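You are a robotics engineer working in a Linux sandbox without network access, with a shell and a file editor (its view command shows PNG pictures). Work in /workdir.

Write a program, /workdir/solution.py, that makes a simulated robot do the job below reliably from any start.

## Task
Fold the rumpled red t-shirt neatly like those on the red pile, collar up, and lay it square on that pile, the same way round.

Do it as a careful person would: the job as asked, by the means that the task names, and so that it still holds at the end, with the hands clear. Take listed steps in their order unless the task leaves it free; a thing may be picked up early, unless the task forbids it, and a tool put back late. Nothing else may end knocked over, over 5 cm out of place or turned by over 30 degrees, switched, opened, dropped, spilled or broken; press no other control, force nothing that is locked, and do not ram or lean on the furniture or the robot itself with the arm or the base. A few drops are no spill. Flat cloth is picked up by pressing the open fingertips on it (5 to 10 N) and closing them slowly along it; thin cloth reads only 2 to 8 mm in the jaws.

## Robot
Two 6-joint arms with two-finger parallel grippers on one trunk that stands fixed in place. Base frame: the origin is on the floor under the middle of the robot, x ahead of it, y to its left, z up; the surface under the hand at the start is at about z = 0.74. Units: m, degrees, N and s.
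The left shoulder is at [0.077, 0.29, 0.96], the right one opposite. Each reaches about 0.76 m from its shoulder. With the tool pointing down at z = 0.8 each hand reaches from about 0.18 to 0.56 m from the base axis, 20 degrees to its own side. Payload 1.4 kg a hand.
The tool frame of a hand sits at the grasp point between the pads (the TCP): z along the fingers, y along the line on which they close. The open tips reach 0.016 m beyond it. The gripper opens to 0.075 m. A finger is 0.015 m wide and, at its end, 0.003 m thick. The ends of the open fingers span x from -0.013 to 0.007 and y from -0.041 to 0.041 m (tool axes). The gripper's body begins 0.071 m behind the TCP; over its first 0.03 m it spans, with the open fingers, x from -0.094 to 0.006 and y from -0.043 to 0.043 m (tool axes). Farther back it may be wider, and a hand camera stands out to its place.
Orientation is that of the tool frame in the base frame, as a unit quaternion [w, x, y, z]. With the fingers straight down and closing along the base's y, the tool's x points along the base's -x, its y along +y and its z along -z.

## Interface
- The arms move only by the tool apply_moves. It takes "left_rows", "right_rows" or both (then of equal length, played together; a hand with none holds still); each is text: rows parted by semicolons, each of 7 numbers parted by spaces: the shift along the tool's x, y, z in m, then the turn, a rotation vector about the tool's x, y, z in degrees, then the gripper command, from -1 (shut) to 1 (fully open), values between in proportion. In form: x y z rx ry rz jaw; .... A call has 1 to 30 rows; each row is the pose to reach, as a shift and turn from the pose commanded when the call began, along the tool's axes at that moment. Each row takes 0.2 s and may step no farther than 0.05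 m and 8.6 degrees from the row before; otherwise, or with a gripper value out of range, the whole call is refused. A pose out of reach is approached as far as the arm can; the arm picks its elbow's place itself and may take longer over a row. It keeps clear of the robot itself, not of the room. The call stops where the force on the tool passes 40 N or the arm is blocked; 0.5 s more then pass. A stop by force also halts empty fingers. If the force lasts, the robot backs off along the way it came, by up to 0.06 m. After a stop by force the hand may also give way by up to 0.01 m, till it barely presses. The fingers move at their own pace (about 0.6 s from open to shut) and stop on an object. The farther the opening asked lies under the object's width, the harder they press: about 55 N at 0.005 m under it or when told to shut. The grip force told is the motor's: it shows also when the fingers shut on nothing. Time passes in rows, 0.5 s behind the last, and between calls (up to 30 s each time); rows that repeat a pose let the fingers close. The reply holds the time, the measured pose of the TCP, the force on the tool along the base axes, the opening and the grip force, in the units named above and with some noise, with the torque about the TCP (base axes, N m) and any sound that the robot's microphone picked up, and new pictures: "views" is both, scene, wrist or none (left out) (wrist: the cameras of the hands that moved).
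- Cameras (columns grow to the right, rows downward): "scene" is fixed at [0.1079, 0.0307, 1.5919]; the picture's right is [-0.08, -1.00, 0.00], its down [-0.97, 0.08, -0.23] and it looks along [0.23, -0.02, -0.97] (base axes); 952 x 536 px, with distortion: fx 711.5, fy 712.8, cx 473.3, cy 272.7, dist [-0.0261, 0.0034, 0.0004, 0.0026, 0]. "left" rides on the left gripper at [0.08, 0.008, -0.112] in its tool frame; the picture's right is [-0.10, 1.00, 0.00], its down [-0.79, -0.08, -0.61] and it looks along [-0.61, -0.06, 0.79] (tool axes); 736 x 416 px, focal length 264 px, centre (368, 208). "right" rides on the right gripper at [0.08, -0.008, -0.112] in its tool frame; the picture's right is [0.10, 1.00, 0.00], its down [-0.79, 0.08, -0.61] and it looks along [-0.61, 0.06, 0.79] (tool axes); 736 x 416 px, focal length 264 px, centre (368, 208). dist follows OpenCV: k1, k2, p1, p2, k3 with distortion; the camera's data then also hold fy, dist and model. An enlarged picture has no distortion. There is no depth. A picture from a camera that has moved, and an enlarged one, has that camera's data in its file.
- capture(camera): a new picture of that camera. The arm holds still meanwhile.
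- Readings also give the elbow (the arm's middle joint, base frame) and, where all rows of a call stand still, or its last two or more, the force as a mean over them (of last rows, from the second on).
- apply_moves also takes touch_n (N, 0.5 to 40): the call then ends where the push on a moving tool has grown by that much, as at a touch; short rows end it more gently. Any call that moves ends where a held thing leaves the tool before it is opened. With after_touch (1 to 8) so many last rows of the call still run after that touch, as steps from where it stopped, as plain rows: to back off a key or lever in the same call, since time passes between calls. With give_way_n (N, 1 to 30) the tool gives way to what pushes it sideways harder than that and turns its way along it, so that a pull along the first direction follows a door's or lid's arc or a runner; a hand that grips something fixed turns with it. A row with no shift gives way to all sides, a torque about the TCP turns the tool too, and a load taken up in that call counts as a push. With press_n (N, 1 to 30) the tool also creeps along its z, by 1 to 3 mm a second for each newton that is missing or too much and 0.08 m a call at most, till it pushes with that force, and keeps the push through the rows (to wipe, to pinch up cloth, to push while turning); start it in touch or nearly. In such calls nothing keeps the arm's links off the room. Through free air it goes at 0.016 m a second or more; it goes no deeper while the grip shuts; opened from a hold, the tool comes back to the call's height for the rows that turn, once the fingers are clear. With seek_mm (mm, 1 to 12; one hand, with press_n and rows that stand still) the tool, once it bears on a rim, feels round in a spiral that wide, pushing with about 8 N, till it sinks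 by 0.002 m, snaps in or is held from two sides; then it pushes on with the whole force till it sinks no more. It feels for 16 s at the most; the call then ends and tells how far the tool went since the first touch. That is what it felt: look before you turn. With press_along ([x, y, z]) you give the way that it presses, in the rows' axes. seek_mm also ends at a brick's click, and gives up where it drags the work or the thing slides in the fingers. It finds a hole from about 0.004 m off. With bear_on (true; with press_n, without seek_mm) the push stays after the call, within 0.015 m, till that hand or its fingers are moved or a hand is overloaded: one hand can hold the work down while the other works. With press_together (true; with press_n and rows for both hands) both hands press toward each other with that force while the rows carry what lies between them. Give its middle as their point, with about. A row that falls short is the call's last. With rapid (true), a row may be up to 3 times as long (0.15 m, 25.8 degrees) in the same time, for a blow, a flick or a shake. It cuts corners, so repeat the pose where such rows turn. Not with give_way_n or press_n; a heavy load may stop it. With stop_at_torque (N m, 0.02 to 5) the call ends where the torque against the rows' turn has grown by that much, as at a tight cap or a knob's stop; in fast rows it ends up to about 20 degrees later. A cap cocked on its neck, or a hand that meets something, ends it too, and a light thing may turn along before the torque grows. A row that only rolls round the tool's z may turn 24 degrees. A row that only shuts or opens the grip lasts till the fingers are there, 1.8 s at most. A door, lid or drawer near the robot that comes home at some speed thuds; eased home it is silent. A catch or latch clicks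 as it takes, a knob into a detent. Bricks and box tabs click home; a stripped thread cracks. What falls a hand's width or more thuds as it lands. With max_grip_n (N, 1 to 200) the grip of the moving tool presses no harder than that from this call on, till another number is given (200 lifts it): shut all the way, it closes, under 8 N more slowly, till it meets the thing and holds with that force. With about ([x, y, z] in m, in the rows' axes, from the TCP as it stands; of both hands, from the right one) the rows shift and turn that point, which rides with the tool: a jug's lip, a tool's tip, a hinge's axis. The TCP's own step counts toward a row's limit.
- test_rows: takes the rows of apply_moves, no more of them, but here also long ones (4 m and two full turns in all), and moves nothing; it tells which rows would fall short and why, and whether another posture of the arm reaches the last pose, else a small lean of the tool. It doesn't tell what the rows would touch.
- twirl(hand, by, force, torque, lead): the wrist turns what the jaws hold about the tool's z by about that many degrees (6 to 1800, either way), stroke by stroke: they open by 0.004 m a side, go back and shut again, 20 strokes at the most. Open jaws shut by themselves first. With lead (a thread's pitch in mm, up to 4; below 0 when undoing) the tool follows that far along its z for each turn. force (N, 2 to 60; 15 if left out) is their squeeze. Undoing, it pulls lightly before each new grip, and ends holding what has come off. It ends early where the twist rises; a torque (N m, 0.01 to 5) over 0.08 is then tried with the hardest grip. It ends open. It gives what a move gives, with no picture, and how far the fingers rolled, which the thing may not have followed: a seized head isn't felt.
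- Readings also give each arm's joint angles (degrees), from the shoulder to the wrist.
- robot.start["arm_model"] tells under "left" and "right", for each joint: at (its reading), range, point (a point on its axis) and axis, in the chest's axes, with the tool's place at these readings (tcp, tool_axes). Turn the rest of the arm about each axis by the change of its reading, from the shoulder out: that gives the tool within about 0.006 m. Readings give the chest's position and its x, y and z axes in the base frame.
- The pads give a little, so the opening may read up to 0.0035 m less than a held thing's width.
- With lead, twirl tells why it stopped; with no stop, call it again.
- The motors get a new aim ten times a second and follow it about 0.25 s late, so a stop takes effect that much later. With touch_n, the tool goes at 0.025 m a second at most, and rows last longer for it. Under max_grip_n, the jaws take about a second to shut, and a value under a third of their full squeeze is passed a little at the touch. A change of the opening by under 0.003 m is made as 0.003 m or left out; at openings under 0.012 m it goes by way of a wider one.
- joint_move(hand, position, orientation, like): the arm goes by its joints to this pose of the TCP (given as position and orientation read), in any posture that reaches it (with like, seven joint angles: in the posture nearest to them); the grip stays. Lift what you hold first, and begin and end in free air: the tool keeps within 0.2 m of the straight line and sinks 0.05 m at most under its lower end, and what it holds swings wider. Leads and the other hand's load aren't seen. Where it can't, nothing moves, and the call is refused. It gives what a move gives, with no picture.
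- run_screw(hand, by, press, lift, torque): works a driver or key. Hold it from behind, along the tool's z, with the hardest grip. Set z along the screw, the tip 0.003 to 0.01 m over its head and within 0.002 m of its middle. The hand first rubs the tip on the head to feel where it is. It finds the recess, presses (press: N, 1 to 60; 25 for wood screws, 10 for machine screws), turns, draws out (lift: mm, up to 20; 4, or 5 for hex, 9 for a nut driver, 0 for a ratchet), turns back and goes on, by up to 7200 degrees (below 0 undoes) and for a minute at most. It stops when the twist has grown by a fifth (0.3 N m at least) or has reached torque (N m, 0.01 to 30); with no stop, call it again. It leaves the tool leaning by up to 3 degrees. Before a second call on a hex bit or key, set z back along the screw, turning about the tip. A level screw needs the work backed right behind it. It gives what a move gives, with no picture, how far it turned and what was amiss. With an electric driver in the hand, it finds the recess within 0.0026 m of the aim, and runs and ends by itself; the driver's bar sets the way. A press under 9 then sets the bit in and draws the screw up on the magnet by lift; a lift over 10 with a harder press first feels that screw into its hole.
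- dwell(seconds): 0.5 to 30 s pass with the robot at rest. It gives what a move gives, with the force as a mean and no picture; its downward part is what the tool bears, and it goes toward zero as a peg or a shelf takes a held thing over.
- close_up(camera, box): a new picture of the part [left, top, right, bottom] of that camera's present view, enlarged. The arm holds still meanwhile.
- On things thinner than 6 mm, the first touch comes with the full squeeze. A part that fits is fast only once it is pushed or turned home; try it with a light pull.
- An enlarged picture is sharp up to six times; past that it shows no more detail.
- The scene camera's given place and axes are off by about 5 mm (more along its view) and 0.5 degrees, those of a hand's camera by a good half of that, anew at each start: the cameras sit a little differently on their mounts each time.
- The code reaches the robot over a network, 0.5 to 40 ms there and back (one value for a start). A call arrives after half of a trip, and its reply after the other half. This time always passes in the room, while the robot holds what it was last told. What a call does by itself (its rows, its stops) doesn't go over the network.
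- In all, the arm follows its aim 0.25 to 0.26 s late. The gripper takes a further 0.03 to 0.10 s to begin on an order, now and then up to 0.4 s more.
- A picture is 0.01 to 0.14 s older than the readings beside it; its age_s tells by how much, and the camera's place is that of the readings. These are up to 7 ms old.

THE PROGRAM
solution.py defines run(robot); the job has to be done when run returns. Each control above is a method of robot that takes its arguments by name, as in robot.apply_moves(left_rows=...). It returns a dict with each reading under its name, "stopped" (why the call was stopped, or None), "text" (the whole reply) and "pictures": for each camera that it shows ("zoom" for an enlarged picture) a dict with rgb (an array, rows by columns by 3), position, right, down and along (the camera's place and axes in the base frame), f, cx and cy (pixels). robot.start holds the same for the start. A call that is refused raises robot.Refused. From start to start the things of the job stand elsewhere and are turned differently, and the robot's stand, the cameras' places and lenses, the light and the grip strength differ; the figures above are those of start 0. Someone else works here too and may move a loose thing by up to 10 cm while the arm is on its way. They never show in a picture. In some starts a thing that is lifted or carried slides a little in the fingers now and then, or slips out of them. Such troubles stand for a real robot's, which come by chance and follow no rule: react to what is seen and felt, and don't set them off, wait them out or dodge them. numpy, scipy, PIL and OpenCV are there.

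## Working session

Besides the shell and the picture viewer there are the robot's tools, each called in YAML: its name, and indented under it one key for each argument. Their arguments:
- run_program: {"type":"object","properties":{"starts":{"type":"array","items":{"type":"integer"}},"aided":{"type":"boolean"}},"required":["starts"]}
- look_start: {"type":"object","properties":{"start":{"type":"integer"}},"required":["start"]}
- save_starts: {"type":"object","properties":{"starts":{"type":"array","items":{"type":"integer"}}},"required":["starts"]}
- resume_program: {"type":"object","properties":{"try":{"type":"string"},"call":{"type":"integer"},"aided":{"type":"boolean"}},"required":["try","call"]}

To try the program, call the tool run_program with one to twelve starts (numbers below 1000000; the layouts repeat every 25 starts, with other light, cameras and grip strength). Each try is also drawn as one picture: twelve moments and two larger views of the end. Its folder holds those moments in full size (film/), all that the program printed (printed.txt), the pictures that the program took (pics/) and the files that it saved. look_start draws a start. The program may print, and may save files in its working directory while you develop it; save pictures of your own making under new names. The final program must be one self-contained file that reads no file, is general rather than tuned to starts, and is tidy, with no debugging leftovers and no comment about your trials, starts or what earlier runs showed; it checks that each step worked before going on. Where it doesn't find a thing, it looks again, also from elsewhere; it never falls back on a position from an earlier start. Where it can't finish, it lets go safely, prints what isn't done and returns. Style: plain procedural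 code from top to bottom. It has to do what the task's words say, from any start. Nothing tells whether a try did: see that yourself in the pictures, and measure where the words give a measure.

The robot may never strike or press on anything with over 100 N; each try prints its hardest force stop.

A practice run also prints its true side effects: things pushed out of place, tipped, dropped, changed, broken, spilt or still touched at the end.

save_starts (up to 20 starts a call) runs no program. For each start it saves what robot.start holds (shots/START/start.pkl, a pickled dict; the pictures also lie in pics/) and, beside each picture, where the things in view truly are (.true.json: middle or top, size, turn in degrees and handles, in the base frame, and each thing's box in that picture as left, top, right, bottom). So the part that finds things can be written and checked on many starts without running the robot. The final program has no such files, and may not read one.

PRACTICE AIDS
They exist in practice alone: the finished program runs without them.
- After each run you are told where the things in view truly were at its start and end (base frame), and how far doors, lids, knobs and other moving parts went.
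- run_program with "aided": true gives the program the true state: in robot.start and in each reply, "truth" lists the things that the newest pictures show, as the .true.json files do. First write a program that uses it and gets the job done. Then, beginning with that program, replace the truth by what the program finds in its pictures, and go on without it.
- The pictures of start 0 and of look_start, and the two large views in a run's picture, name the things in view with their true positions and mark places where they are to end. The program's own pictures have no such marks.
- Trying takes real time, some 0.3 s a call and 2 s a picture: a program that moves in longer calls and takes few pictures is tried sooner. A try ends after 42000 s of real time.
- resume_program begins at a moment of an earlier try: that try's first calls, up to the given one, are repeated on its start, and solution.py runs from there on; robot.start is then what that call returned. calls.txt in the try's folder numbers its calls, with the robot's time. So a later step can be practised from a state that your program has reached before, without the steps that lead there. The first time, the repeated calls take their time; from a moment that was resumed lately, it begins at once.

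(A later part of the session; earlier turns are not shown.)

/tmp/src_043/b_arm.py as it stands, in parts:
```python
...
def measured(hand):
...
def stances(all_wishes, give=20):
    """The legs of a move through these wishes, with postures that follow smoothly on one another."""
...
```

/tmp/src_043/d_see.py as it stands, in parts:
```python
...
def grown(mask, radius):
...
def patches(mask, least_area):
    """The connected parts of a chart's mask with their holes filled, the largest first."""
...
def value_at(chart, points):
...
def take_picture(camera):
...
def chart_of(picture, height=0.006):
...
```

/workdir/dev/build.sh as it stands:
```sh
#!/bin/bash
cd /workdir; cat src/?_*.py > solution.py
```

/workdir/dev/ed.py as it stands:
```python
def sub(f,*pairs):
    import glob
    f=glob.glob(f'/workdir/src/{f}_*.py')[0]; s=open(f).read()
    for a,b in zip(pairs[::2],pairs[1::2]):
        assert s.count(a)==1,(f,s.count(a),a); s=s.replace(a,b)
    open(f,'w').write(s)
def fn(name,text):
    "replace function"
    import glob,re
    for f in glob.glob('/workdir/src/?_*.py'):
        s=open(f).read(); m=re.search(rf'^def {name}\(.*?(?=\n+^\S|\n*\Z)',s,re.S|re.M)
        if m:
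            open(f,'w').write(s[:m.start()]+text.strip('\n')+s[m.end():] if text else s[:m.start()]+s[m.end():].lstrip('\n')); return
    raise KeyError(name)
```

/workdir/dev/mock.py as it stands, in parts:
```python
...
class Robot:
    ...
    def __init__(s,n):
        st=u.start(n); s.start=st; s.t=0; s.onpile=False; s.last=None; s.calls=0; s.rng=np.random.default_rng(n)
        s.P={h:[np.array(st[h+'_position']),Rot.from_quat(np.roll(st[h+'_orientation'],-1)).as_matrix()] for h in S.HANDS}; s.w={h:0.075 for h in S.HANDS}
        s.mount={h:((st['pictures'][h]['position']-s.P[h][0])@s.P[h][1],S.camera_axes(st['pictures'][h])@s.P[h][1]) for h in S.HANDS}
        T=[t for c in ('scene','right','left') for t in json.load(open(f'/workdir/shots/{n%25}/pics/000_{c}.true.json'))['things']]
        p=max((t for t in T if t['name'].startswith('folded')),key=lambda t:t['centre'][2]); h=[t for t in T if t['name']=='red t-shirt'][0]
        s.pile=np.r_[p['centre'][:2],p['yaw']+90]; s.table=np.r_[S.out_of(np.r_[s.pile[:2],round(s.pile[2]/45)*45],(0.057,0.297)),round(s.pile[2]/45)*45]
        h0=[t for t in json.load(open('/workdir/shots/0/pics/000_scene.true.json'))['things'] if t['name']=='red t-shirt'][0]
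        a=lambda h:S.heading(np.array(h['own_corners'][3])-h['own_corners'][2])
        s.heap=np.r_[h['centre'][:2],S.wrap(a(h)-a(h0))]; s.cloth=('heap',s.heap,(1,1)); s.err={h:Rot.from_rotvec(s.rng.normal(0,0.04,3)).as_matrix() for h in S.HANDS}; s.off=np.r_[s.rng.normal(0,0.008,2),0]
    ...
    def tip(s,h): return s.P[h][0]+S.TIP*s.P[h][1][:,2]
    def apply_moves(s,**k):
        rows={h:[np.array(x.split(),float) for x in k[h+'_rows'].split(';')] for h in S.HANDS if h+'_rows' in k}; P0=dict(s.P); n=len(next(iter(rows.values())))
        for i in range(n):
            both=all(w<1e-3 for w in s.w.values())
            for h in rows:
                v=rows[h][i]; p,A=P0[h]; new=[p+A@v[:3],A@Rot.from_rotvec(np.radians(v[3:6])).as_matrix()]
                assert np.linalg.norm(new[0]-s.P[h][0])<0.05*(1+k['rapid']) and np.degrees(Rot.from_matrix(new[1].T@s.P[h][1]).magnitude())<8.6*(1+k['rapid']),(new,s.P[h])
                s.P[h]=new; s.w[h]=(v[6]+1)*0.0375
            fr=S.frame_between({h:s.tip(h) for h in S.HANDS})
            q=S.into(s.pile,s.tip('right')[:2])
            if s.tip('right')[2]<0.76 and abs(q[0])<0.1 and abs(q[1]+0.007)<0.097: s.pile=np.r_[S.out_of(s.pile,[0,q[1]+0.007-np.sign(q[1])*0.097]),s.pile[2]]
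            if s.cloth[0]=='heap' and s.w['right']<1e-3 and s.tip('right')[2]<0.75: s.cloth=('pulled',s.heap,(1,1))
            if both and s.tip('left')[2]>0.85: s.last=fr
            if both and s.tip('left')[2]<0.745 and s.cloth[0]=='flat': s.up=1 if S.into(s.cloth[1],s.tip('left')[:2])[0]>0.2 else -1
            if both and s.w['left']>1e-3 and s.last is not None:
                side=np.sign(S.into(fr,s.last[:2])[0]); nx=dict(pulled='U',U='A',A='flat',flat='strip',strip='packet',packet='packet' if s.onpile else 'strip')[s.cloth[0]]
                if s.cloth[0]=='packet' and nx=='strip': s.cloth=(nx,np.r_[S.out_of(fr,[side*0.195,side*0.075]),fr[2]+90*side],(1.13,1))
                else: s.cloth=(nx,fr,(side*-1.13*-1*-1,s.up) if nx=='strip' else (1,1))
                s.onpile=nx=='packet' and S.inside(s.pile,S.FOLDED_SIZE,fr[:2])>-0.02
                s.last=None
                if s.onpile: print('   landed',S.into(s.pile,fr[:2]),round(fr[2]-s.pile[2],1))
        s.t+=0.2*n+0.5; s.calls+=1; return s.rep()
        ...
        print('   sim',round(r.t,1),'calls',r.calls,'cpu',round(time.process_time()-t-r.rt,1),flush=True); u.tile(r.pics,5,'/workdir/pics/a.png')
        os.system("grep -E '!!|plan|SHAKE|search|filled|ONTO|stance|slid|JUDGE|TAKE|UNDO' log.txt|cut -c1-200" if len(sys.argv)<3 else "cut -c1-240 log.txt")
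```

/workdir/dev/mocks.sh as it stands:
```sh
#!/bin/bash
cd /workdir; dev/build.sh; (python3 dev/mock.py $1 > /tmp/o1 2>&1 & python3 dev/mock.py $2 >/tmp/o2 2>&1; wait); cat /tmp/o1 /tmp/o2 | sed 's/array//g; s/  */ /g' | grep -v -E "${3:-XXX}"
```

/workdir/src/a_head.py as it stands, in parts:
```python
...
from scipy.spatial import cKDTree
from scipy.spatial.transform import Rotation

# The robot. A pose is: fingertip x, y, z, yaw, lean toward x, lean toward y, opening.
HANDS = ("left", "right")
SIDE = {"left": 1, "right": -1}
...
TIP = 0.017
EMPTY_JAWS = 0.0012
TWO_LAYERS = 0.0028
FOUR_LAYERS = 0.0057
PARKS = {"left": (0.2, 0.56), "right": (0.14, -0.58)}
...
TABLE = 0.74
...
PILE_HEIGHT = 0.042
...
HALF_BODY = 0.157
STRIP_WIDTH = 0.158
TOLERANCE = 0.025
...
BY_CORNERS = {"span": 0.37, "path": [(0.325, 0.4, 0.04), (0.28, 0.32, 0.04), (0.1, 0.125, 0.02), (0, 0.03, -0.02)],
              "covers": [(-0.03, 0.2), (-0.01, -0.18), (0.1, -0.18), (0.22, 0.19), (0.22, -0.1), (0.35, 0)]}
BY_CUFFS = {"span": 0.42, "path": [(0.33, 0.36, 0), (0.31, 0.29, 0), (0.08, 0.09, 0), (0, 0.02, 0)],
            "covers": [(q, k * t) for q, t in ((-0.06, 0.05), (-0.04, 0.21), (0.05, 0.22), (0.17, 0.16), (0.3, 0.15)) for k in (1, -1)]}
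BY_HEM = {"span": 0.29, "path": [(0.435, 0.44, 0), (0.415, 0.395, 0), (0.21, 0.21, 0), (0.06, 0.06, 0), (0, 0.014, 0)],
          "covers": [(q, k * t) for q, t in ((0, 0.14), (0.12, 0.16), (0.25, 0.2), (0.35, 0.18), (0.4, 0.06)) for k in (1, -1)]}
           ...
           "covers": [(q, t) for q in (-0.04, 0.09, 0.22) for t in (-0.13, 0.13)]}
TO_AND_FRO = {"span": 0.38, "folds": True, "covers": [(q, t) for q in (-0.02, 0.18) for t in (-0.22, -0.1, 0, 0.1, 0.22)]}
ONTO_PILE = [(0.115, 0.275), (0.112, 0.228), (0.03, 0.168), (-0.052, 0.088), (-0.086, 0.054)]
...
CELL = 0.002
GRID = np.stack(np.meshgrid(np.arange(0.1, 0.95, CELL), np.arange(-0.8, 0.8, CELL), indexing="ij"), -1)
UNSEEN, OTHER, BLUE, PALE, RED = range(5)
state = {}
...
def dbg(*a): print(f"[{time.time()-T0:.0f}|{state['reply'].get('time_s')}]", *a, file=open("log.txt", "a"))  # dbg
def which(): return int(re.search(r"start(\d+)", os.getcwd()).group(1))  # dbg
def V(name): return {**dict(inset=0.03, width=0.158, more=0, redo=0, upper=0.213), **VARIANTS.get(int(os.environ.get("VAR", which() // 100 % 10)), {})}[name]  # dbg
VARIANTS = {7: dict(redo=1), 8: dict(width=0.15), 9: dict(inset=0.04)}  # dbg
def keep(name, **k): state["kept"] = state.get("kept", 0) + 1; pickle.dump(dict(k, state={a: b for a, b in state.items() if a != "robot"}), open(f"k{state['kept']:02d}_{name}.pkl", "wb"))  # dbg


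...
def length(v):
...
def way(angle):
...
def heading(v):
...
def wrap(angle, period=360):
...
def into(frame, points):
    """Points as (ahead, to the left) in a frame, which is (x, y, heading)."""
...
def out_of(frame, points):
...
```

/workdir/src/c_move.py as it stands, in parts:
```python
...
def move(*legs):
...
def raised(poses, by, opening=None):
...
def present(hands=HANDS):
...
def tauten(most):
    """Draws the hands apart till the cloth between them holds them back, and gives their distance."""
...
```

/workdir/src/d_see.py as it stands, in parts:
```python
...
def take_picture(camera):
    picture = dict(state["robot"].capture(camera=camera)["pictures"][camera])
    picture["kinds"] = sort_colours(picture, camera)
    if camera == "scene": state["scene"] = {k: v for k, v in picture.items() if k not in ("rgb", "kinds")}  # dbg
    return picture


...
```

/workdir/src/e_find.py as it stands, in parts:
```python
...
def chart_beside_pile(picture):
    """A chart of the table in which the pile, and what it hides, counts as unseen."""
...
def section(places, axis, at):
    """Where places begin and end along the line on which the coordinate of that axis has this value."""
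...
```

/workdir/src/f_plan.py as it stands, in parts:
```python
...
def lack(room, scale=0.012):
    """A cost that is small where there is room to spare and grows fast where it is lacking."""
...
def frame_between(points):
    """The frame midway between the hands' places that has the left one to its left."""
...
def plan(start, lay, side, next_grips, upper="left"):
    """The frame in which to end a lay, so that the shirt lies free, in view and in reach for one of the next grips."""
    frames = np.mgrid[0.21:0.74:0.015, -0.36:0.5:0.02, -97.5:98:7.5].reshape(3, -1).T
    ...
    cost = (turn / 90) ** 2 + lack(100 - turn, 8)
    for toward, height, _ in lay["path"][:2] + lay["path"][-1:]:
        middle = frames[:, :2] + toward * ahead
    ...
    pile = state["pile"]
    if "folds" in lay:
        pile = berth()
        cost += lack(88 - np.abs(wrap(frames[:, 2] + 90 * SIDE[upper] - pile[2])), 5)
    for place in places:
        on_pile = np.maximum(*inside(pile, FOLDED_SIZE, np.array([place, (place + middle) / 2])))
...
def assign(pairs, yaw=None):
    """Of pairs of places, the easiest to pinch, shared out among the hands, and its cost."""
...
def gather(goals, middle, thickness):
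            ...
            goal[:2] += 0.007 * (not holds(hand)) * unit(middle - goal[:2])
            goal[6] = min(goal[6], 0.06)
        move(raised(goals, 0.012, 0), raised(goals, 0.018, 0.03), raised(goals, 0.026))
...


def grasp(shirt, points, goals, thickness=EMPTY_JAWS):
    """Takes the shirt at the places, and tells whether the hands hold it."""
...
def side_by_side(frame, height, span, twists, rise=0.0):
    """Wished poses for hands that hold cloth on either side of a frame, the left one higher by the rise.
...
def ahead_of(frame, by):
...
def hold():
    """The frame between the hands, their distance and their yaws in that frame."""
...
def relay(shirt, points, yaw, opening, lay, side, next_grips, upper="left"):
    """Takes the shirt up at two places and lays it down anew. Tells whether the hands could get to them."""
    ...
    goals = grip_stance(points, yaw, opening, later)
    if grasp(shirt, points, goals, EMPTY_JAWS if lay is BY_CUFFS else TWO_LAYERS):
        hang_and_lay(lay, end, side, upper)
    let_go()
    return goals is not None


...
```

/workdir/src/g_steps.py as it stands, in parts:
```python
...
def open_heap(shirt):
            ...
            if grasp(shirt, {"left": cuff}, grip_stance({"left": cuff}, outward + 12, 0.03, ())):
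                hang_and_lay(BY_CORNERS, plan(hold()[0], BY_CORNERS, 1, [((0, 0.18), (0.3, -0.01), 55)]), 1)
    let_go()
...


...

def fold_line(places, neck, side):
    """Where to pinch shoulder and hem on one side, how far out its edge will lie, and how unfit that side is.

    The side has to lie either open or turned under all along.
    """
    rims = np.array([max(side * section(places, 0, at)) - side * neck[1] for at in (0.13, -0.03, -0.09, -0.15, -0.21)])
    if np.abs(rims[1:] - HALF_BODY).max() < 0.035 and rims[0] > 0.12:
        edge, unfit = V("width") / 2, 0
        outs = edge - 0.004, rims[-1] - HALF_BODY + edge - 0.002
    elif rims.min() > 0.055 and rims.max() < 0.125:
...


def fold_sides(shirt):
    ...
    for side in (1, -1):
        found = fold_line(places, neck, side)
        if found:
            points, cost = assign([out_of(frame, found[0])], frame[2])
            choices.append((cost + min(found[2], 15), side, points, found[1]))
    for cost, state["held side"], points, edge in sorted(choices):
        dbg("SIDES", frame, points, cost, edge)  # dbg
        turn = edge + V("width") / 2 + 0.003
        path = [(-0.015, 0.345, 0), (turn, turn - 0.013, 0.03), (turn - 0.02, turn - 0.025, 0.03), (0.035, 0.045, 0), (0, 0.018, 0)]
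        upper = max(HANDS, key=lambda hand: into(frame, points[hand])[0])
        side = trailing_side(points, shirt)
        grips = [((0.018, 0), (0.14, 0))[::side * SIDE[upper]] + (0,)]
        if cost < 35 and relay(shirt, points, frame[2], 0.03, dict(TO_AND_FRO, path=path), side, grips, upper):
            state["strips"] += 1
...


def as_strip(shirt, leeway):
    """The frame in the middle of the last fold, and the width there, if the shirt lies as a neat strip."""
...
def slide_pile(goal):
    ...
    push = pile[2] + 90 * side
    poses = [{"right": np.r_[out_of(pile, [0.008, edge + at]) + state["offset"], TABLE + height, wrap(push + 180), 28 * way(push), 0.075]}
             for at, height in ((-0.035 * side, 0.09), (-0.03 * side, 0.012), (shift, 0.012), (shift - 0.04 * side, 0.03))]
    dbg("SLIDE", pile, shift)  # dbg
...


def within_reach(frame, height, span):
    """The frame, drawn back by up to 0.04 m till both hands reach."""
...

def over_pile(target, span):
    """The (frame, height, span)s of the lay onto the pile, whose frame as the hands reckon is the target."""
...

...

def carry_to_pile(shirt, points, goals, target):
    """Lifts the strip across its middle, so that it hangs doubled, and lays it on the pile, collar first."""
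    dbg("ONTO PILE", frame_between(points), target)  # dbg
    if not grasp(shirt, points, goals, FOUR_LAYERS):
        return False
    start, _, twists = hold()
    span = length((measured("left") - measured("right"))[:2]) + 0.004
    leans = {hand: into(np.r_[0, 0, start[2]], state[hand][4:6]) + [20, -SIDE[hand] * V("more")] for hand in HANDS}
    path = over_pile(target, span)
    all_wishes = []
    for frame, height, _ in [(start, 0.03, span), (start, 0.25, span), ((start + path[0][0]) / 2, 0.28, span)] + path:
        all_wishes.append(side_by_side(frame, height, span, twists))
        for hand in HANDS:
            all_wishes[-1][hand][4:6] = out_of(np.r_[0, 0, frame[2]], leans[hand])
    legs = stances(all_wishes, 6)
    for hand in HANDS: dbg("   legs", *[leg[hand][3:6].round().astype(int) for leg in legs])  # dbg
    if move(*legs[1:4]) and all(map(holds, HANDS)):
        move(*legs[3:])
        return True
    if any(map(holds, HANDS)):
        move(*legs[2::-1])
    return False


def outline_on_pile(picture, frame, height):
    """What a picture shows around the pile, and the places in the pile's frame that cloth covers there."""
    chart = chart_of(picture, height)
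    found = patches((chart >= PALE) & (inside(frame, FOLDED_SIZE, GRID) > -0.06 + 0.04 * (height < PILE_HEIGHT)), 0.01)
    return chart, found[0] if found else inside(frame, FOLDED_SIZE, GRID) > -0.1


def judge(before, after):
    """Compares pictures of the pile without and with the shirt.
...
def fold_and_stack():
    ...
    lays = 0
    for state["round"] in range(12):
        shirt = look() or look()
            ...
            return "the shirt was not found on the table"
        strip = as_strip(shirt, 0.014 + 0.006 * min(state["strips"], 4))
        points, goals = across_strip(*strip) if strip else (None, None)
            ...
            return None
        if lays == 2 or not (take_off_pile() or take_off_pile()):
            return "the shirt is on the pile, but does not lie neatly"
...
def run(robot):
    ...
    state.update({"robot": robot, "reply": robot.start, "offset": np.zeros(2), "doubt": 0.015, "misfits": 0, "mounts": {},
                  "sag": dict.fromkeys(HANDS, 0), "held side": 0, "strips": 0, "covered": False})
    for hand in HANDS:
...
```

```bash
cd /workdir; cp -r src /tmp/src_044; python3 - <<'E'
import sys; sys.path.insert(0,'dev')
from ed import *
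sub('a','''TO_AND_FRO = {"span": 0.38, "folds": True, "covers": [(q, t) for q in (-0.02, 0.18) for t in (-0.22, -0.1, 0, 0.1, 0.22)]}''',
'''TO_AND_FRO = {"span": 0.38, "path": [(-0.04, 0.335, 0), (-0.03, 0.3, 0), (0.12, 0.155, 0.02), (0.215, 0.145, 0.02),
                                     (0.15, 0.14, 0.02), (0.035, 0.045, 0), (0, 0.018, 0)],
              "covers": [(q, t) for q in (-0.025, 0.18) for t in np.linspace(-0.22, 0.22, 9)]}''',
'dict(inset=0.03, width=0.158, more=0, redo=0, upper=0.213)','dict(inset=0.03, width=0.16, more=0, redo=0, upper=0.213)',
'VARIANTS = {7: dict(redo=1), 8: dict(width=0.15), 9: dict(inset=0.04)}','VARIANTS = {7: dict(redo=1), 9: dict(inset=0.04)}',
'STRIP_WIDTH = 0.158','STRIP_WIDTH = 0.16','EMPTY_JAWS = 0.0012\n','EMPTY_JAWS = 0.0012\nHEM_LAYERS = 0.0021\n')
sub('f','for toward, height, _ in lay["path"][:2] + lay["path"][-1:]:','for toward, height, _ in (lay["path"][0], max(lay["path"][1:]), lay["path"][-1]):',
'if "folds" in lay:','if lay is TO_AND_FRO:',
'goal[6] = min(goal[6], 0.06)','goal[6] = min(goal[6] + 0.01, 0.06)')
fn('hang_and_lay','''
def along(path, end, side, span, twists, upper="left"):
    """The legs of a move along a lay's path."""
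    return stances(side_by_side(ahead_of(end, side * toward), height, span, twists, SIDE[upper] * rise) for toward, height, rise in path)


def hang_and_lay(lay, end, side, upper="left"):
    """Lifts the shirt till it hangs taut between the hands, and draws it onto the table along the lay's path.

    Gives the hands' distance and yaws, if both still hold it.
    """
    start, span, twists = hold()
    toward, height, rise = lay["path"][0]
    top = ahead_of(end, side * toward)
    span = max(span, 0.335) if lay is BY_CORNERS else span + 0.01 * (lay is TO_AND_FRO)
    halfway = start + np.r_[(top - start)[:2], wrap(top[2] - start[2])] / 2
    wishes = [side_by_side(halfway, 0.58 * height, span, twists), side_by_side(top, height, span, twists, SIDE[upper] * rise)]
    if move(*stances(wishes)) and all(map(holds, HANDS)):
        span = tauten(lay["span"] + 0.01 * (lay is not BY_CORNERS))
    if lay is TO_AND_FRO and state["strips"] == 0:  # dbg
        A = [(-0.015, 0.345, 0), (0.163, 0.15, 0.03), (0.143, 0.138, 0.03), (0.035, 0.045, 0), (0, 0.018, 0)]  # dbg
        for name, path, step in (("A", A, 0.04), ("B", lay["path"], 0.04), ("C", A, 0.02)):  # dbg
            legs = along(path, end, side, span, twists, upper); legs[1]["step"] = step; move(*legs[:1] * 3, *legs)  # dbg
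            dbg("LAY", name); held_widths(end, side)  # dbg
            move(*along([(0.06, 0.17, 0), (-0.02, 0.34, 0)], end, side, span, twists, upper))  # dbg
    legs = along(lay["path"], end, side, span, twists, upper)
    legs[:0] = legs[:1] * 3
    if state["left"][2] < TABLE + 0.1:
        move(raised(present(), TABLE + 0.015 - state["left"][2]))
        return None
    if any(map(holds, HANDS)) and not move(*legs) and any(map(holds, HANDS)) and state["left"][2] > TABLE + 0.1:
        move(*legs)
    return (span, twists) if all(map(holds, HANDS)) else None


def held_widths(end, side):
    """How wide the strip is at the left and at the right hand, which still hold its edge."""
    chart = chart_beside_pile(take_picture("scene"))
    stations, across = np.arange(-0.16, 0.161, 0.01), np.arange(-0.06, 0.26, CELL)
    kinds = value_at(chart, out_of(end, np.dstack(np.meshgrid(side * across, stations))))
    lines = []
    for order in (1, -1):
        first = np.argmax(kinds[:, ::order] == RED, 1)
        seen = (first > 3) & (kinds[:, ::order][np.arange(len(first)), first - 3] == OTHER)
        if np.count_nonzero(seen) < 5:
            return np.full(2, STRIP_WIDTH)
        line = np.polyfit(stations[seen], across[::order][first[seen]], int(np.ptp(stations[seen]) > 0.13))
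        lines.append(np.polyval(line, [0.18, -0.18]))
        dbg("   edge", stations[seen][[0, -1]], lines[-1])  # dbg
    dbg("held widths", lines[1] - lines[0] + CELL)  # dbg
    keep("held", end=end, side=side, scene=state["last"])  # dbg
    return lines[1] - lines[0] + CELL


def true_up_strip(end, side, grip, upper):
    """Lifts the strip's upper layer and lays it down again till the width is right. It grows by half of the hands' shift."""
    back = TO_AND_FRO["path"][-3:]
    for _ in range(2):
        excess = held_widths(end, side) - STRIP_WIDTH
        if np.abs(excess).max() < 0.008:
            break
        shifts = side * np.clip(1.7 * excess, -0.05, 0.05)
        move(*along(back[-2::-1], end, side, *grip, upper))
        end = ahead_of(end, shifts.mean()) - [0, 0, np.degrees((shifts[0] - shifts[1]) / grip[0])]
        move(*along(back, end, side, *grip, upper))
''')
sub('f','''    if grasp(shirt, points, goals, EMPTY_JAWS if lay is BY_CUFFS else TWO_LAYERS):
        hang_and_lay(lay, end, side, upper)
''','''    if grasp(shirt, points, goals, TWO_LAYERS if lay is TO_AND_FRO else HEM_LAYERS if lay is BY_HEM else EMPTY_JAWS):
        grip = hang_and_lay(lay, end, side, upper)
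        if grip and lay is TO_AND_FRO:
            true_up_strip(end, side, grip, upper)
''')
sub('d','''if k not in ("rgb", "kinds")}  # dbg
''','''if k not in ("rgb", "kinds")}  # dbg
    state["last"] = picture  # dbg
''')
sub('a','if a != "robot"})','if a not in ("robot", "last")})')
fn('fold_line','''
def fold_line(places, neck, side):
    """Where to pinch shoulder and hem on one side of the shirt, if that side lies open all along."""
    rims = np.array([max(side * section(places, 0, at)) - side * neck[1] for at in (0.13, -0.03, -0.09, -0.15, -0.21)])
    shoulder, hem = neck[1] + side * (STRIP_WIDTH / 2 + np.array([0.003, rims[-1] - HALF_BODY + 0.003]))
    line = np.array([(section(places, 1, shoulder)[1] - 0.017, shoulder), (section(places, 1, hem)[0] + 0.022, hem)])
    dbg("line?", side, rims, line.ravel())  # dbg
    return line if np.abs(rims[1:] - HALF_BODY).max() < 0.035 and rims[0] > 0.12 and line[0, 0] - line[1, 0] > 0.34 else None
''')
sub('g','''        found = fold_line(places, neck, side)
        if found:
            points, cost = assign([out_of(frame, found[0])], frame[2])
            choices.append((cost + min(found[2], 15), side, points, found[1]))
    for cost, state["held side"], points, edge in sorted(choices):
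        dbg("SIDES", frame, points, cost, edge)  # dbg
        turn = edge + V("width") / 2 + 0.003
        path = [(-0.015, 0.345, 0), (turn, turn - 0.013, 0.03), (turn - 0.02, turn - 0.025, 0.03), (0.035, 0.045, 0), (0, 0.018, 0)]
''','''        line = fold_line(places, neck, side)
        if line is not None:
            choices.append(assign([out_of(frame, line)], frame[2]))
    for points, cost in sorted(choices, key=lambda choice: choice[1]):
        dbg("SIDES", frame, points, cost)  # dbg
''','relay(shirt, points, frame[2], 0.03, dict(TO_AND_FRO, path=path), side, grips, upper)','relay(shirt, points, frame[2], 0.038, TO_AND_FRO, side, grips, upper)',
'"held side": 0, ','')
fn('over_pile','''
def over_pile(target, span, skew=0):
    """The (frame, height, span)s of the lay onto the pile, whose frame as the hands reckon is the target."""
    pile = target - np.r_[state["offset"], 0]
    return [(within_reach(ahead_of(pile, ahead) + [0, 0, skew], height, span), height, span) for ahead, height in ONTO_PILE]


def front_marks(chart, frame):
    """Where the neck lies in a frame about the chest, how far aside the tip of the sails, and the neck's tilt."""
    necks = patches((chart == PALE) & (length(GRID - out_of(frame, [0.08, 0])) < 0.075), 0.0003)
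    front = patches((chart >= BLUE) | (chart == UNSEEN), 0.01)
    sails = patches((chart == OTHER) & np.any(front, 0) & (length(GRID - out_of(frame, [-0.02, 0])) < 0.065), 0.0001)
    if not necks or not sails or (chart[grown(necks[0], 2)] == UNSEEN).any():
        return None
    neck, sails = into(frame, GRID[necks[0]]), into(frame, GRID[np.any(sails, 0)])
    tilt = wrap(heading(np.linalg.eigh(np.cov(neck.T))[1][:, 0]), 180)
    return np.r_[neck.mean(0), sails[sails[:, 0] > sails[:, 0].max() - 0.015, 1].mean(), tilt]
''')
fn('carry_to_pile','''
def carry_to_pile(shirt, points, goals, target):
    """Lifts the strip across its middle, so that it hangs doubled, and lays it on the pile, collar first."""
    dbg("ONTO PILE", frame_between(points), target)  # dbg
    wanted = front_marks(shirt["chart"], ahead_of(frame_between(points), 0.115))
    if not grasp(shirt, points, goals, FOUR_LAYERS):
        return False
    start, _, twists = hold()
    span = length((measured("left") - measured("right"))[:2]) + 0.004
    leans = {hand: into(np.r_[0, 0, start[2]], state[hand][4:6]) + [20, 0] for hand in HANDS}
    lift = [(start, 0.03, span), (start, 0.25, span), ((start + ahead_of(target, ONTO_PILE[0][0])) / 2, 0.28, span)]
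    legs = carrying(lift + over_pile(target, span), twists, leans)
    if not (move(*legs[1:4]) and all(map(holds, HANDS))):
        if any(map(holds, HANDS)):
            move(*legs[2::-1])
        return False
    legs, skew = legs[3:], 0
    for tries_left in (2, 1, 0):
        move(*legs)
        marks = front_marks(chart_of(take_picture("scene"), PILE_HEIGHT + 0.012), state["pile"])
        keep("laid", scene=state["last"], pile=state["pile"], left=take_picture("left"), right=take_picture("right"))  # dbg
        dbg("marks", marks, "wanted", wanted)  # dbg
        if marks is None or wanted is None or not tries_left or not all(map(holds, HANDS)):
            break
        miss = np.array([marks[0] - 0.08, (marks - wanted)[1:3].mean(), marks[3] - wanted[3]])
        if (np.abs(miss) < [0.008, 0.007, 5]).all() and tries_left < 2:
            break
        move(*legs[::-1])
        target, skew = np.r_[out_of(target, -np.clip(miss[:2], -0.03, 0.03)), target[2]], skew - np.clip(miss[2], -15, 15)
        legs = carrying(over_pile(target, span, skew), {hand: twists[hand] - skew for hand in HANDS}, leans)
    return True
''')
sub('g','''def carry_to_pile(''','''def carrying(path, twists, leans):
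    """The legs of a move through (frame, height, span)s on which the hands keep their yaws and leans toward the cloth."""
    all_wishes = [side_by_side(frame, height, span, twists) for frame, height, span in path]
    for wishes, (frame, _, _) in zip(all_wishes, path):
        for hand in HANDS:
            wishes[hand][4:6] = out_of(np.r_[0, 0, frame[2]], leans[hand])
    return stances(all_wishes, 6)


def carry_to_pile(''',
'for state["round"] in range(12):','for state["round"] in range(6):',
'strip = as_strip(shirt, 0.014 + 0.006 * min(state["strips"], 4))','strip = as_strip(shirt, 0.04)',
'if lays == 2 or not','if lays == 1 or not',
'TABLE + height, wrap(push + 180), 28 * way(push), 0.075]}','TABLE + height, wrap(push + 180), (28 if side < 0 else 8) * way(push), 0.075]}',
'(-0.03 * side, 0.012), (shift, 0.012)','(-0.03 * side, 0.015), (shift, 0.015)')
E
python3 - <<'E'
s=open('/workdir/dev/mock.py').read()
s=s.replace("if both and s.w['left']>1e-3 and s.last is not None:","if both and s.last is not None and (s.w['left']>1e-3 or s.cloth[0] in ('flat','strip') and i==n-1 and s.tip('left')[2]<0.8 and not s.early):")
s=s.replace("                s.last=None\n","                s.last=None; s.early=s.w['left']<1e-3\n").replace("if both and s.tip('left')[2]>0.85: s.last=fr","if s.w['left']>1e-3: s.early=False\n            if both and s.tip('left')[2]>0.85 and not s.early: s.last=fr").replace("s.onpile=False;","s.onpile=False; s.early=False;")
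s=s.replace("TAKE|UNDO","TAKE|UNDO|held w|marks")
open('/workdir/dev/mock.py','w').write(s)
E
dev/mocks.sh 0,9,2 13,5,11 'stance' | dev/f 190
```

```text
== start 0 pile [.333 -.297 1] heap [.372 .009 .] off [.01 .008 .]
Not done: the shirt is not folded and lies on the table.
 sim 165.5 calls 77 cpu 6.6
[2|18.2] plan [.247 -.111 13.618] -> [.225 .02 .] side 1 cost .4
[3|30.7] plan [.376 .096 60.81] -> [.57 .2 .] side -1 cost 1.9
[4|51.8] plan [.281 .191 -.468] -> [.21 .06 .] side 1 cost 4.8
[5|72.8] plan [.394 -.033 -89.852] -> [.495 .06 -22.5] side -1 cost .9
[6|90.3] held widths [.158 .144]
[7|98.3] held widths [.158 .144]
[7|106.5] held widths [.158 .144]
[8|114.5] held widths [.158 .144]
[8|118.1] held widths [.157 .144]
[8|125.4] UNDOUBLE {'left': ([.463 .304]) 'right': ([.565 .246])} 122.11686572245019
[8|125.4] SHAKE {'left': ([.467 .296]) 'right': ([.329 -.087])} False
[9|125.4] plan [.398 .104 -19.744] -> [.27 .06 -7.5] side 1 cost .1
[10|144.0] UNDOUBLE {'left': ([.47  .081]) 'right': ([.44  -.031])} .012694836478357313
[10|144.0] plan [.455 .025 -15.165] -> [.495 .24 60] side -1 cost 1.2
== start 9 pile [.658 .026 46] heap [.493 .259 14.491] off [.003 .002 .]
Not done: the shirt is not folded and lies on the table.
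 sim 192.4 calls 80 cpu 7.9
[11|19.4] plan [.407 .115 29.672] -> [.315 .32 -37.5] side 1 cost 5.5
[12|34.5] plan [.474 .291 22.768] -> [.54 .32 .] side -1 cost 2.0
[13|55.7] plan [.253 .313 -.44] -> [.255 .34 -22.5] side 1 cost 12.7
[15|79.0] plan [.39 .186 67.504] -> [.375 .1 60] side 1 cost 31.5
[16|96.7] held widths [.147 .155]
[17|109.2] held widths [.147 .155]
[17|118.8] held widths [.147 .155]
[18|131.3] held widths [.147 .155]
[18|135.9] held widths [.15 .154]
[19|145.0] SHAKE {'left': ([.251 .284]) 'right': ([.492 .041])} False
[19|145.0] plan [.371 .163 44.849] -> [.345 .36 -30] side 1 cost 1.0
[20|158.9] !! tight left [.742 .382 1.097 -58.526 84.894 1.782 .] -.002
[20|159.8] !! tight left [.747 .39 1.097 -58.526 89.851 2.434 .] -.011
[20|160.5] !! tight left [.744 .388 1.097 -57.88 86.543 8.695 .] -.007
[21|170.3] UNDOUBLE {'left': ([.539 .302]) 'right': ([.467 .211])} 17.863463469099848
[21|170.3] plan [.503 .256 -38.615] -> [.615 .18 -22.5] side -1 cost 30.0
== start 2 pile [.383 -.247 1] heap [.359 .036 -15.06] off [-.003 .006 .]
 landed [-.083 .004] .3
Done: the shirt lies folded on the pile.
 sim 155.5 calls 69 cpu 7.4
[23|18.6] plan [.257 -.05 13.295] -> [.285 .08 -7.5] side 1 cost .1
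[24|31.9] plan [.443 .137 54.132] -> [.615 .06 .] side -1 cost .5
[25|51.9] plan [.329 .052 -.471] -> [.24 .1 .] side 1 cost .2
[27|73.3] plan [.426 .01 -90.271] -> [.48 -.02 -67.5] side -1 cost .4
[28|89.4] held widths [.022 .174]
[29|97.6] held widths [.022 .174]
[29|106.4] held widths [.022 .174]
[30|114.6] held widths [.022 .174]
[31|127.1] ONTO PILE [.456 .037 26.543] [.386 -.242 1.285]
[33|140.4] marks [.087 -.005 -.005 -4.67] wanted [.073 -.009 -.009 -3.826]
[33|145.8] marks [.087 -.005 -.005 -4.67] wanted [.073 -.009 -.009 -3.826]
[34|153.0] JUDGE size [239.253 185.281] low [-116.367 -92.132] high [122.886 93.149] out 9 neck [84.886 -9.082] hull [-61.417 -6.59] miss 17
== start 13 pile [.333 -.197 1] heap [.331 .148 -19.977] off [.015 . .]
 landed [-.089 .] .6
Done: the shirt lies folded on the pile.
 sim 158.2 calls 70 cpu 6.3
[2|19.2] plan [.239 .082 22.092] -> [.225 .12 .] side 1 cost .7
[3|31.9] plan [.369 .192 61.34] -> [.555 .24 .] side -1 cost 1.2
[4|53.6] plan [.265 .228 -.408] -> [.21 .1 .] side 1 cost 6.5
[6|74.6] plan [.391 .007 89.855] -> [.405 . 90] side 1 cost 1.9
[7|90.7] held widths [.14 .158]
[7|102.0] held widths [.14 .158]
[8|110.2] held widths [.14 .158]
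[8|121.5] held widths [.14 .158]
[9|134.8] ONTO PILE [.401 .057 4.139] [.33 -.196 1.551]
[10|148.5] marks None wanted [.074 -.01 -.01 -4.359]
[10|155.5] JUDGE size [234.769 193.049] low [-120.162 -96.379] high [114.607 96.67] out 10 neck [80.137 -9.974] hull [-66.684 -.906] miss 14
== start 5 pile [.433 -.397 1] heap [.491 -.148 -9.879] off [-.004 -.006 .]
 landed [-.084 .002] .3
Done: the shirt lies folded on the pile.
 sim 182.6 calls 76 cpu 8.7
[12|18.8] plan [.365 -.233 5.515] -> [.315 -.06 .] side 1 cost .0
[13|33.1] plan [.464 .019 61.053] -> [.615 -.02 15] side -1 cost .3
[14|52.7] plan [.34 -.102 14.576] -> [.27 -.06 7.5] side 1 cost .2
[16|73.0] plan [.449 .037 -82.134] -> [.45 .1 -67.5] side 1 cost .4
[17|88.8] held widths [.155 .149]
[18|97.0] held widths [.155 .149]
[18|105.2] held widths [.155 .149]
[19|113.4] held widths [.155 .149]
[19|117.6] held widths [.157 .146]
[21|133.6] slid [.435 -.308 2.294] [.001 .002]
[21|140.2] ONTO PILE [.472 .044 18.462] [.433 -.313 1.294]
[22|154.7] marks [.086 -.008 -.008 -4.507] wanted [.072 .009 .009 4.398]
[23|160.7] marks [.086 -.008 -.008 -4.507] wanted [.072 .009 .009 4.398]
[24|166.3] marks [.086 -.008 -.008 -4.507] wanted [.072 .009 .009 4.398]
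[24|174.9] JUDGE size [234.056 192.018] low [-115.695 -94.136] high [118.361 97.882] out 9 neck [84.087 -8.843] hull [-61.702 2.375] miss 12
[24|182.6] slid [.439 -.39 2.294] [.002 .]
== start 11 pile [.433 -.347 1] heap [.395 -.041 -33.551] off [.005 -. .]
 landed [-.088 .001] .8
Done: the shirt lies folded on the pile.
 sim 165.1 calls 71 cpu 8.0
[26|18.2] plan [.277 -.085 .248] -> [.315 . -7.5] side 1 cost .0
[27|33.3] plan [.476 .056 53.872] -> [.615 .02 15] side -1 cost .3
[28|53.6] plan [.341 -.062 14.685] -> [.27 -.04 7.5] side 1 cost .2
[30|74.8] plan [.449 .058 -82.322] -> [.435 .06 -60] side 1 cost .2
[31|90.2] held widths [.161 .141]
[32|99.0] held widths [.161 .141]
[32|107.4] held widths [.161 .141]
[33|116.2] held widths [.161 .141]
[33|119.8] held widths [.152 .155]
[34|128.1] ONTO PILE [.465 .007 26.071] [.431 -.344 1.768]
[35|142.6] marks [.083 -.008 -.009 -5.173] wanted [.074 .009 .009 4.109]
[36|148.8] marks [.083 -.008 -.008 -5.173] wanted [.074 .009 .009 4.109]
[37|155.0] marks [.083 -.008 -.008 -5.173] wanted [.074 .009 .009 4.109]
[37|163.0] JUDGE size [230.599 191.872] low [-117.838 -93.222] high [112.76 98.649] out 9 neck [79.995 -7.536] hull [-63.591 -.337] miss 12
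```

```bash
cd /workdir; python3 - <<'E'
import sys; sys.path.insert(0,'dev')
from ed import *
sub('f','''        cost += lack(88 - np.abs(wrap(frames[:, 2] + 90 * SIDE[upper] - pile[2])), 5)
''','''        askew = np.abs(wrap(frames[:, 2] + 90 * SIDE[upper] - pile[2]))
        cost += (askew / 40) ** 2 + lack(100 - askew, 5)
''')
fn('held_widths','''
def held_widths(end, side):
    """How wide the strip is at the left and at the right hand, which still hold its edge."""
    chart = chart_beside_pile(take_picture("scene"))
    chart[(chart == OTHER) & np.any(patches(chart != OTHER, 0.001) + [chart < 0], 0) & False] = RED
    stations, across = np.arange(-0.16, 0.161, 0.01), np.arange(-0.06, 0.26, CELL)
    kinds = value_at(chart, out_of(end, np.dstack(np.meshgrid(side * across, stations))))
    lines = []
    for order in (1, -1):
        first = np.argmax(kinds[:, ::order] == RED, 1)
        edge = across[::order][first]
        seen = (first > 3) & (kinds[:, ::order][np.arange(len(first)), first - 3] == OTHER) & (order * (0.07 - edge) > 0.04)
        if np.count_nonzero(seen) < 5:
            return np.full(2, STRIP_WIDTH)
        slope = theilslopes(edge[seen], stations[seen])[0] * (np.ptp(stations[seen]) > 0.13)
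        lines.append(np.median(edge[seen] - slope * stations[seen]) + slope * np.array([0.18, -0.18]))
        dbg("   edge", stations[seen][[0, -1]], lines[-1])  # dbg
    dbg("held widths", lines[1] - lines[0] + CELL)  # dbg
    keep("held", end=end, side=side, scene=state["last"])  # dbg
    return lines[1] - lines[0] + CELL
'''.replace("    chart[(chart == OTHER) & np.any(patches(chart != OTHER, 0.001) + [chart < 0], 0) & False] = RED\n",""))
sub('a','from scipy.spatial.transform import Rotation\n','from scipy.spatial.transform import Rotation\nfrom scipy.stats import theilslopes\n')
fn('front_marks','''
def front_marks(chart, frame):
    """Where the neck lies in a frame about the chest, how far aside the tip of the sails, and the neck's tilt."""
    necks = patches((chart == PALE) & (length(GRID - out_of(frame, [0.08, 0])) < 0.075), 0.0003)
    if not necks or (chart[grown(necks[0], 2)] == UNSEEN).any():
        return None
    neck = into(frame, GRID[necks[0]])
    white = into(frame, GRID[(chart == OTHER) & (length(GRID - out_of(frame, neck.mean(0) - [0.078, 0])) < 0.045)])
    tip = white[white[:, 0] > white[:, 0].max() - 0.015] if len(white) > 10 else neck
    return np.r_[neck.mean(0), tip[:, 1].mean(), wrap(heading(np.linalg.eigh(np.cov(neck.T))[1][:, 0]), 180)]
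''')
E
dev/mocks.sh 0,2 13,15 'stance|held' | dev/f 190; dev/build.sh
```

```text
== start 0 pile [.333 -.297 1] heap [.372 .009 .] off [.01 .008 .]
 landed [-.09 -.001] .6
Done: the shirt lies folded on the pile.
 sim 165.8 calls 72 cpu 6.9
[2|18.2] plan [.247 -.111 13.618] -> [.225 .02 .] side 1 cost .4
[3|30.7] plan [.376 .096 60.81] -> [.57 .2 .] side -1 cost 1.9
[4|51.8] plan [.281 .191 -.468] -> [.21 .06 .] side 1 cost 4.8
[6|72.8] plan [.394 -.033 -89.852] -> [.42 -.12 -82.5] side -1 cost 2.5
[7|83.5] !! tight left [.637 -.126 1.072 22.781 68.046 -45.938 .] -.001
[9|134.6] ONTO PILE [.408 -.052 11.635] [.329 -.297 1.586]
[10|149.1] marks [.081 -.01 -.01 -5.396] wanted [.072 -.009 -.01 -4.688]
[11|155.3] marks [.081 -.01 -.01 -5.396] wanted [.072 -.009 -.01 -4.688]
[11|162.9] JUDGE size [230.111 189.952] low [-115.417 -96.182] high [114.694 93.77] out 9 neck [82.55 -11.77] hull [-60.956 -2.661] miss 13
== start 2 pile [.383 -.247 1] heap [.359 .036 -15.06] off [-.003 .006 .]
 landed [-.083 .004] .3
Done: the shirt lies folded on the pile.
 sim 159.5 calls 71 cpu 7.2
[13|18.6] plan [.257 -.05 13.295] -> [.285 .08 -7.5] side 1 cost .1
[13|31.9] plan [.443 .137 54.132] -> [.615 .06 .] side -1 cost .5
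[15|51.9] plan [.329 .052 -.471] -> [.24 .1 .] side 1 cost .2
[16|73.3] plan [.426 .01 -90.271] -> [.48 -.02 -67.5] side -1 cost .7
[21|131.1] ONTO PILE [.456 .037 26.543] [.386 -.242 1.285]
[22|144.4] marks [.087 -.005 -.005 -4.67] wanted [.073 -.009 -.009 -3.826]
[22|149.8] marks [.087 -.005 -.005 -4.67] wanted [.073 -.009 -.009 -3.826]
[22|157.0] JUDGE size [238.974 184.959] low [-116.355 -91.895] high [122.619 93.064] out 9 neck [84.951 -8.699] hull [-61.409 -6.834] miss 17
== start 13 pile [.333 -.197 1] heap [.331 .148 -19.977] off [.015 . .]
 landed [-.089 .] .6
Done: the shirt lies folded on the pile.
 sim 164.0 calls 72 cpu 7.1
[2|19.2] plan [.239 .082 22.092] -> [.225 .12 .] side 1 cost .7
[3|31.9] plan [.369 .192 61.34] -> [.555 .24 .] side -1 cost 1.2
[4|53.6] plan [.265 .228 -.408] -> [.21 .1 .] side 1 cost 6.5
[5|74.6] plan [.391 .007 89.855] -> [.405 . 90] side 1 cost 1.9
[10|134.8] ONTO PILE [.401 .057 4.139] [.33 -.196 1.551]
[11|148.5] marks [.081 -.01 -.01 -4.837] wanted [.074 -.01 -.01 -4.359]
[12|154.3] marks [.081 -.01 -.01 -4.837] wanted [.074 -.01 -.01 -4.359]
[12|161.3] JUDGE size [234.593 193.06] low [-120.072 -96.393] high [114.52 96.668] out 10 neck [80.085 -10.004] hull [-66.606 -1.109] miss 14
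== start 15 pile [.383 -.347 1] heap [.371 -.077 -10.778] off [-.012 .008 .]
 landed [-.083 .001] .2
Done: the shirt lies folded on the pile.
 sim 161.6 calls 72 cpu 7.4
[13|18.4] plan [.267 -.177 10.441] -> [.285 -.02 .] side 1 cost .1
[14|31.1] plan [.436 .058 60.919] -> [.6 -.02 7.5] side -1 cost .4
[15|51.1] plan [.317 -.065 7.17] -> [.255 -.04 7.5] side 1 cost .3
[16|71.7] plan [.433 .059 -82.151] -> [.42 .04 -82.5] side 1 cost .2
[21|125.8] ONTO PILE [.425 -.019 3.326] [.386 -.346 1.159]
[22|140.7] marks [.087 -.009 -.005 -4.865] wanted [.074 .011 .01 4.629]
[23|147.1] marks [.087 -.009 -.006 -4.865] wanted [.074 .011 .01 4.629]
[23|152.7] marks [.087 -.009 -.009 -4.865] wanted [.074 .011 .01 4.629]
[24|159.5] JUDGE size [237.392 191.398] low [-116.607 -94.427] high [120.785 96.971] out 11 neck [85.216 -10.902] hull [-60.28 -4.341] miss 15
```

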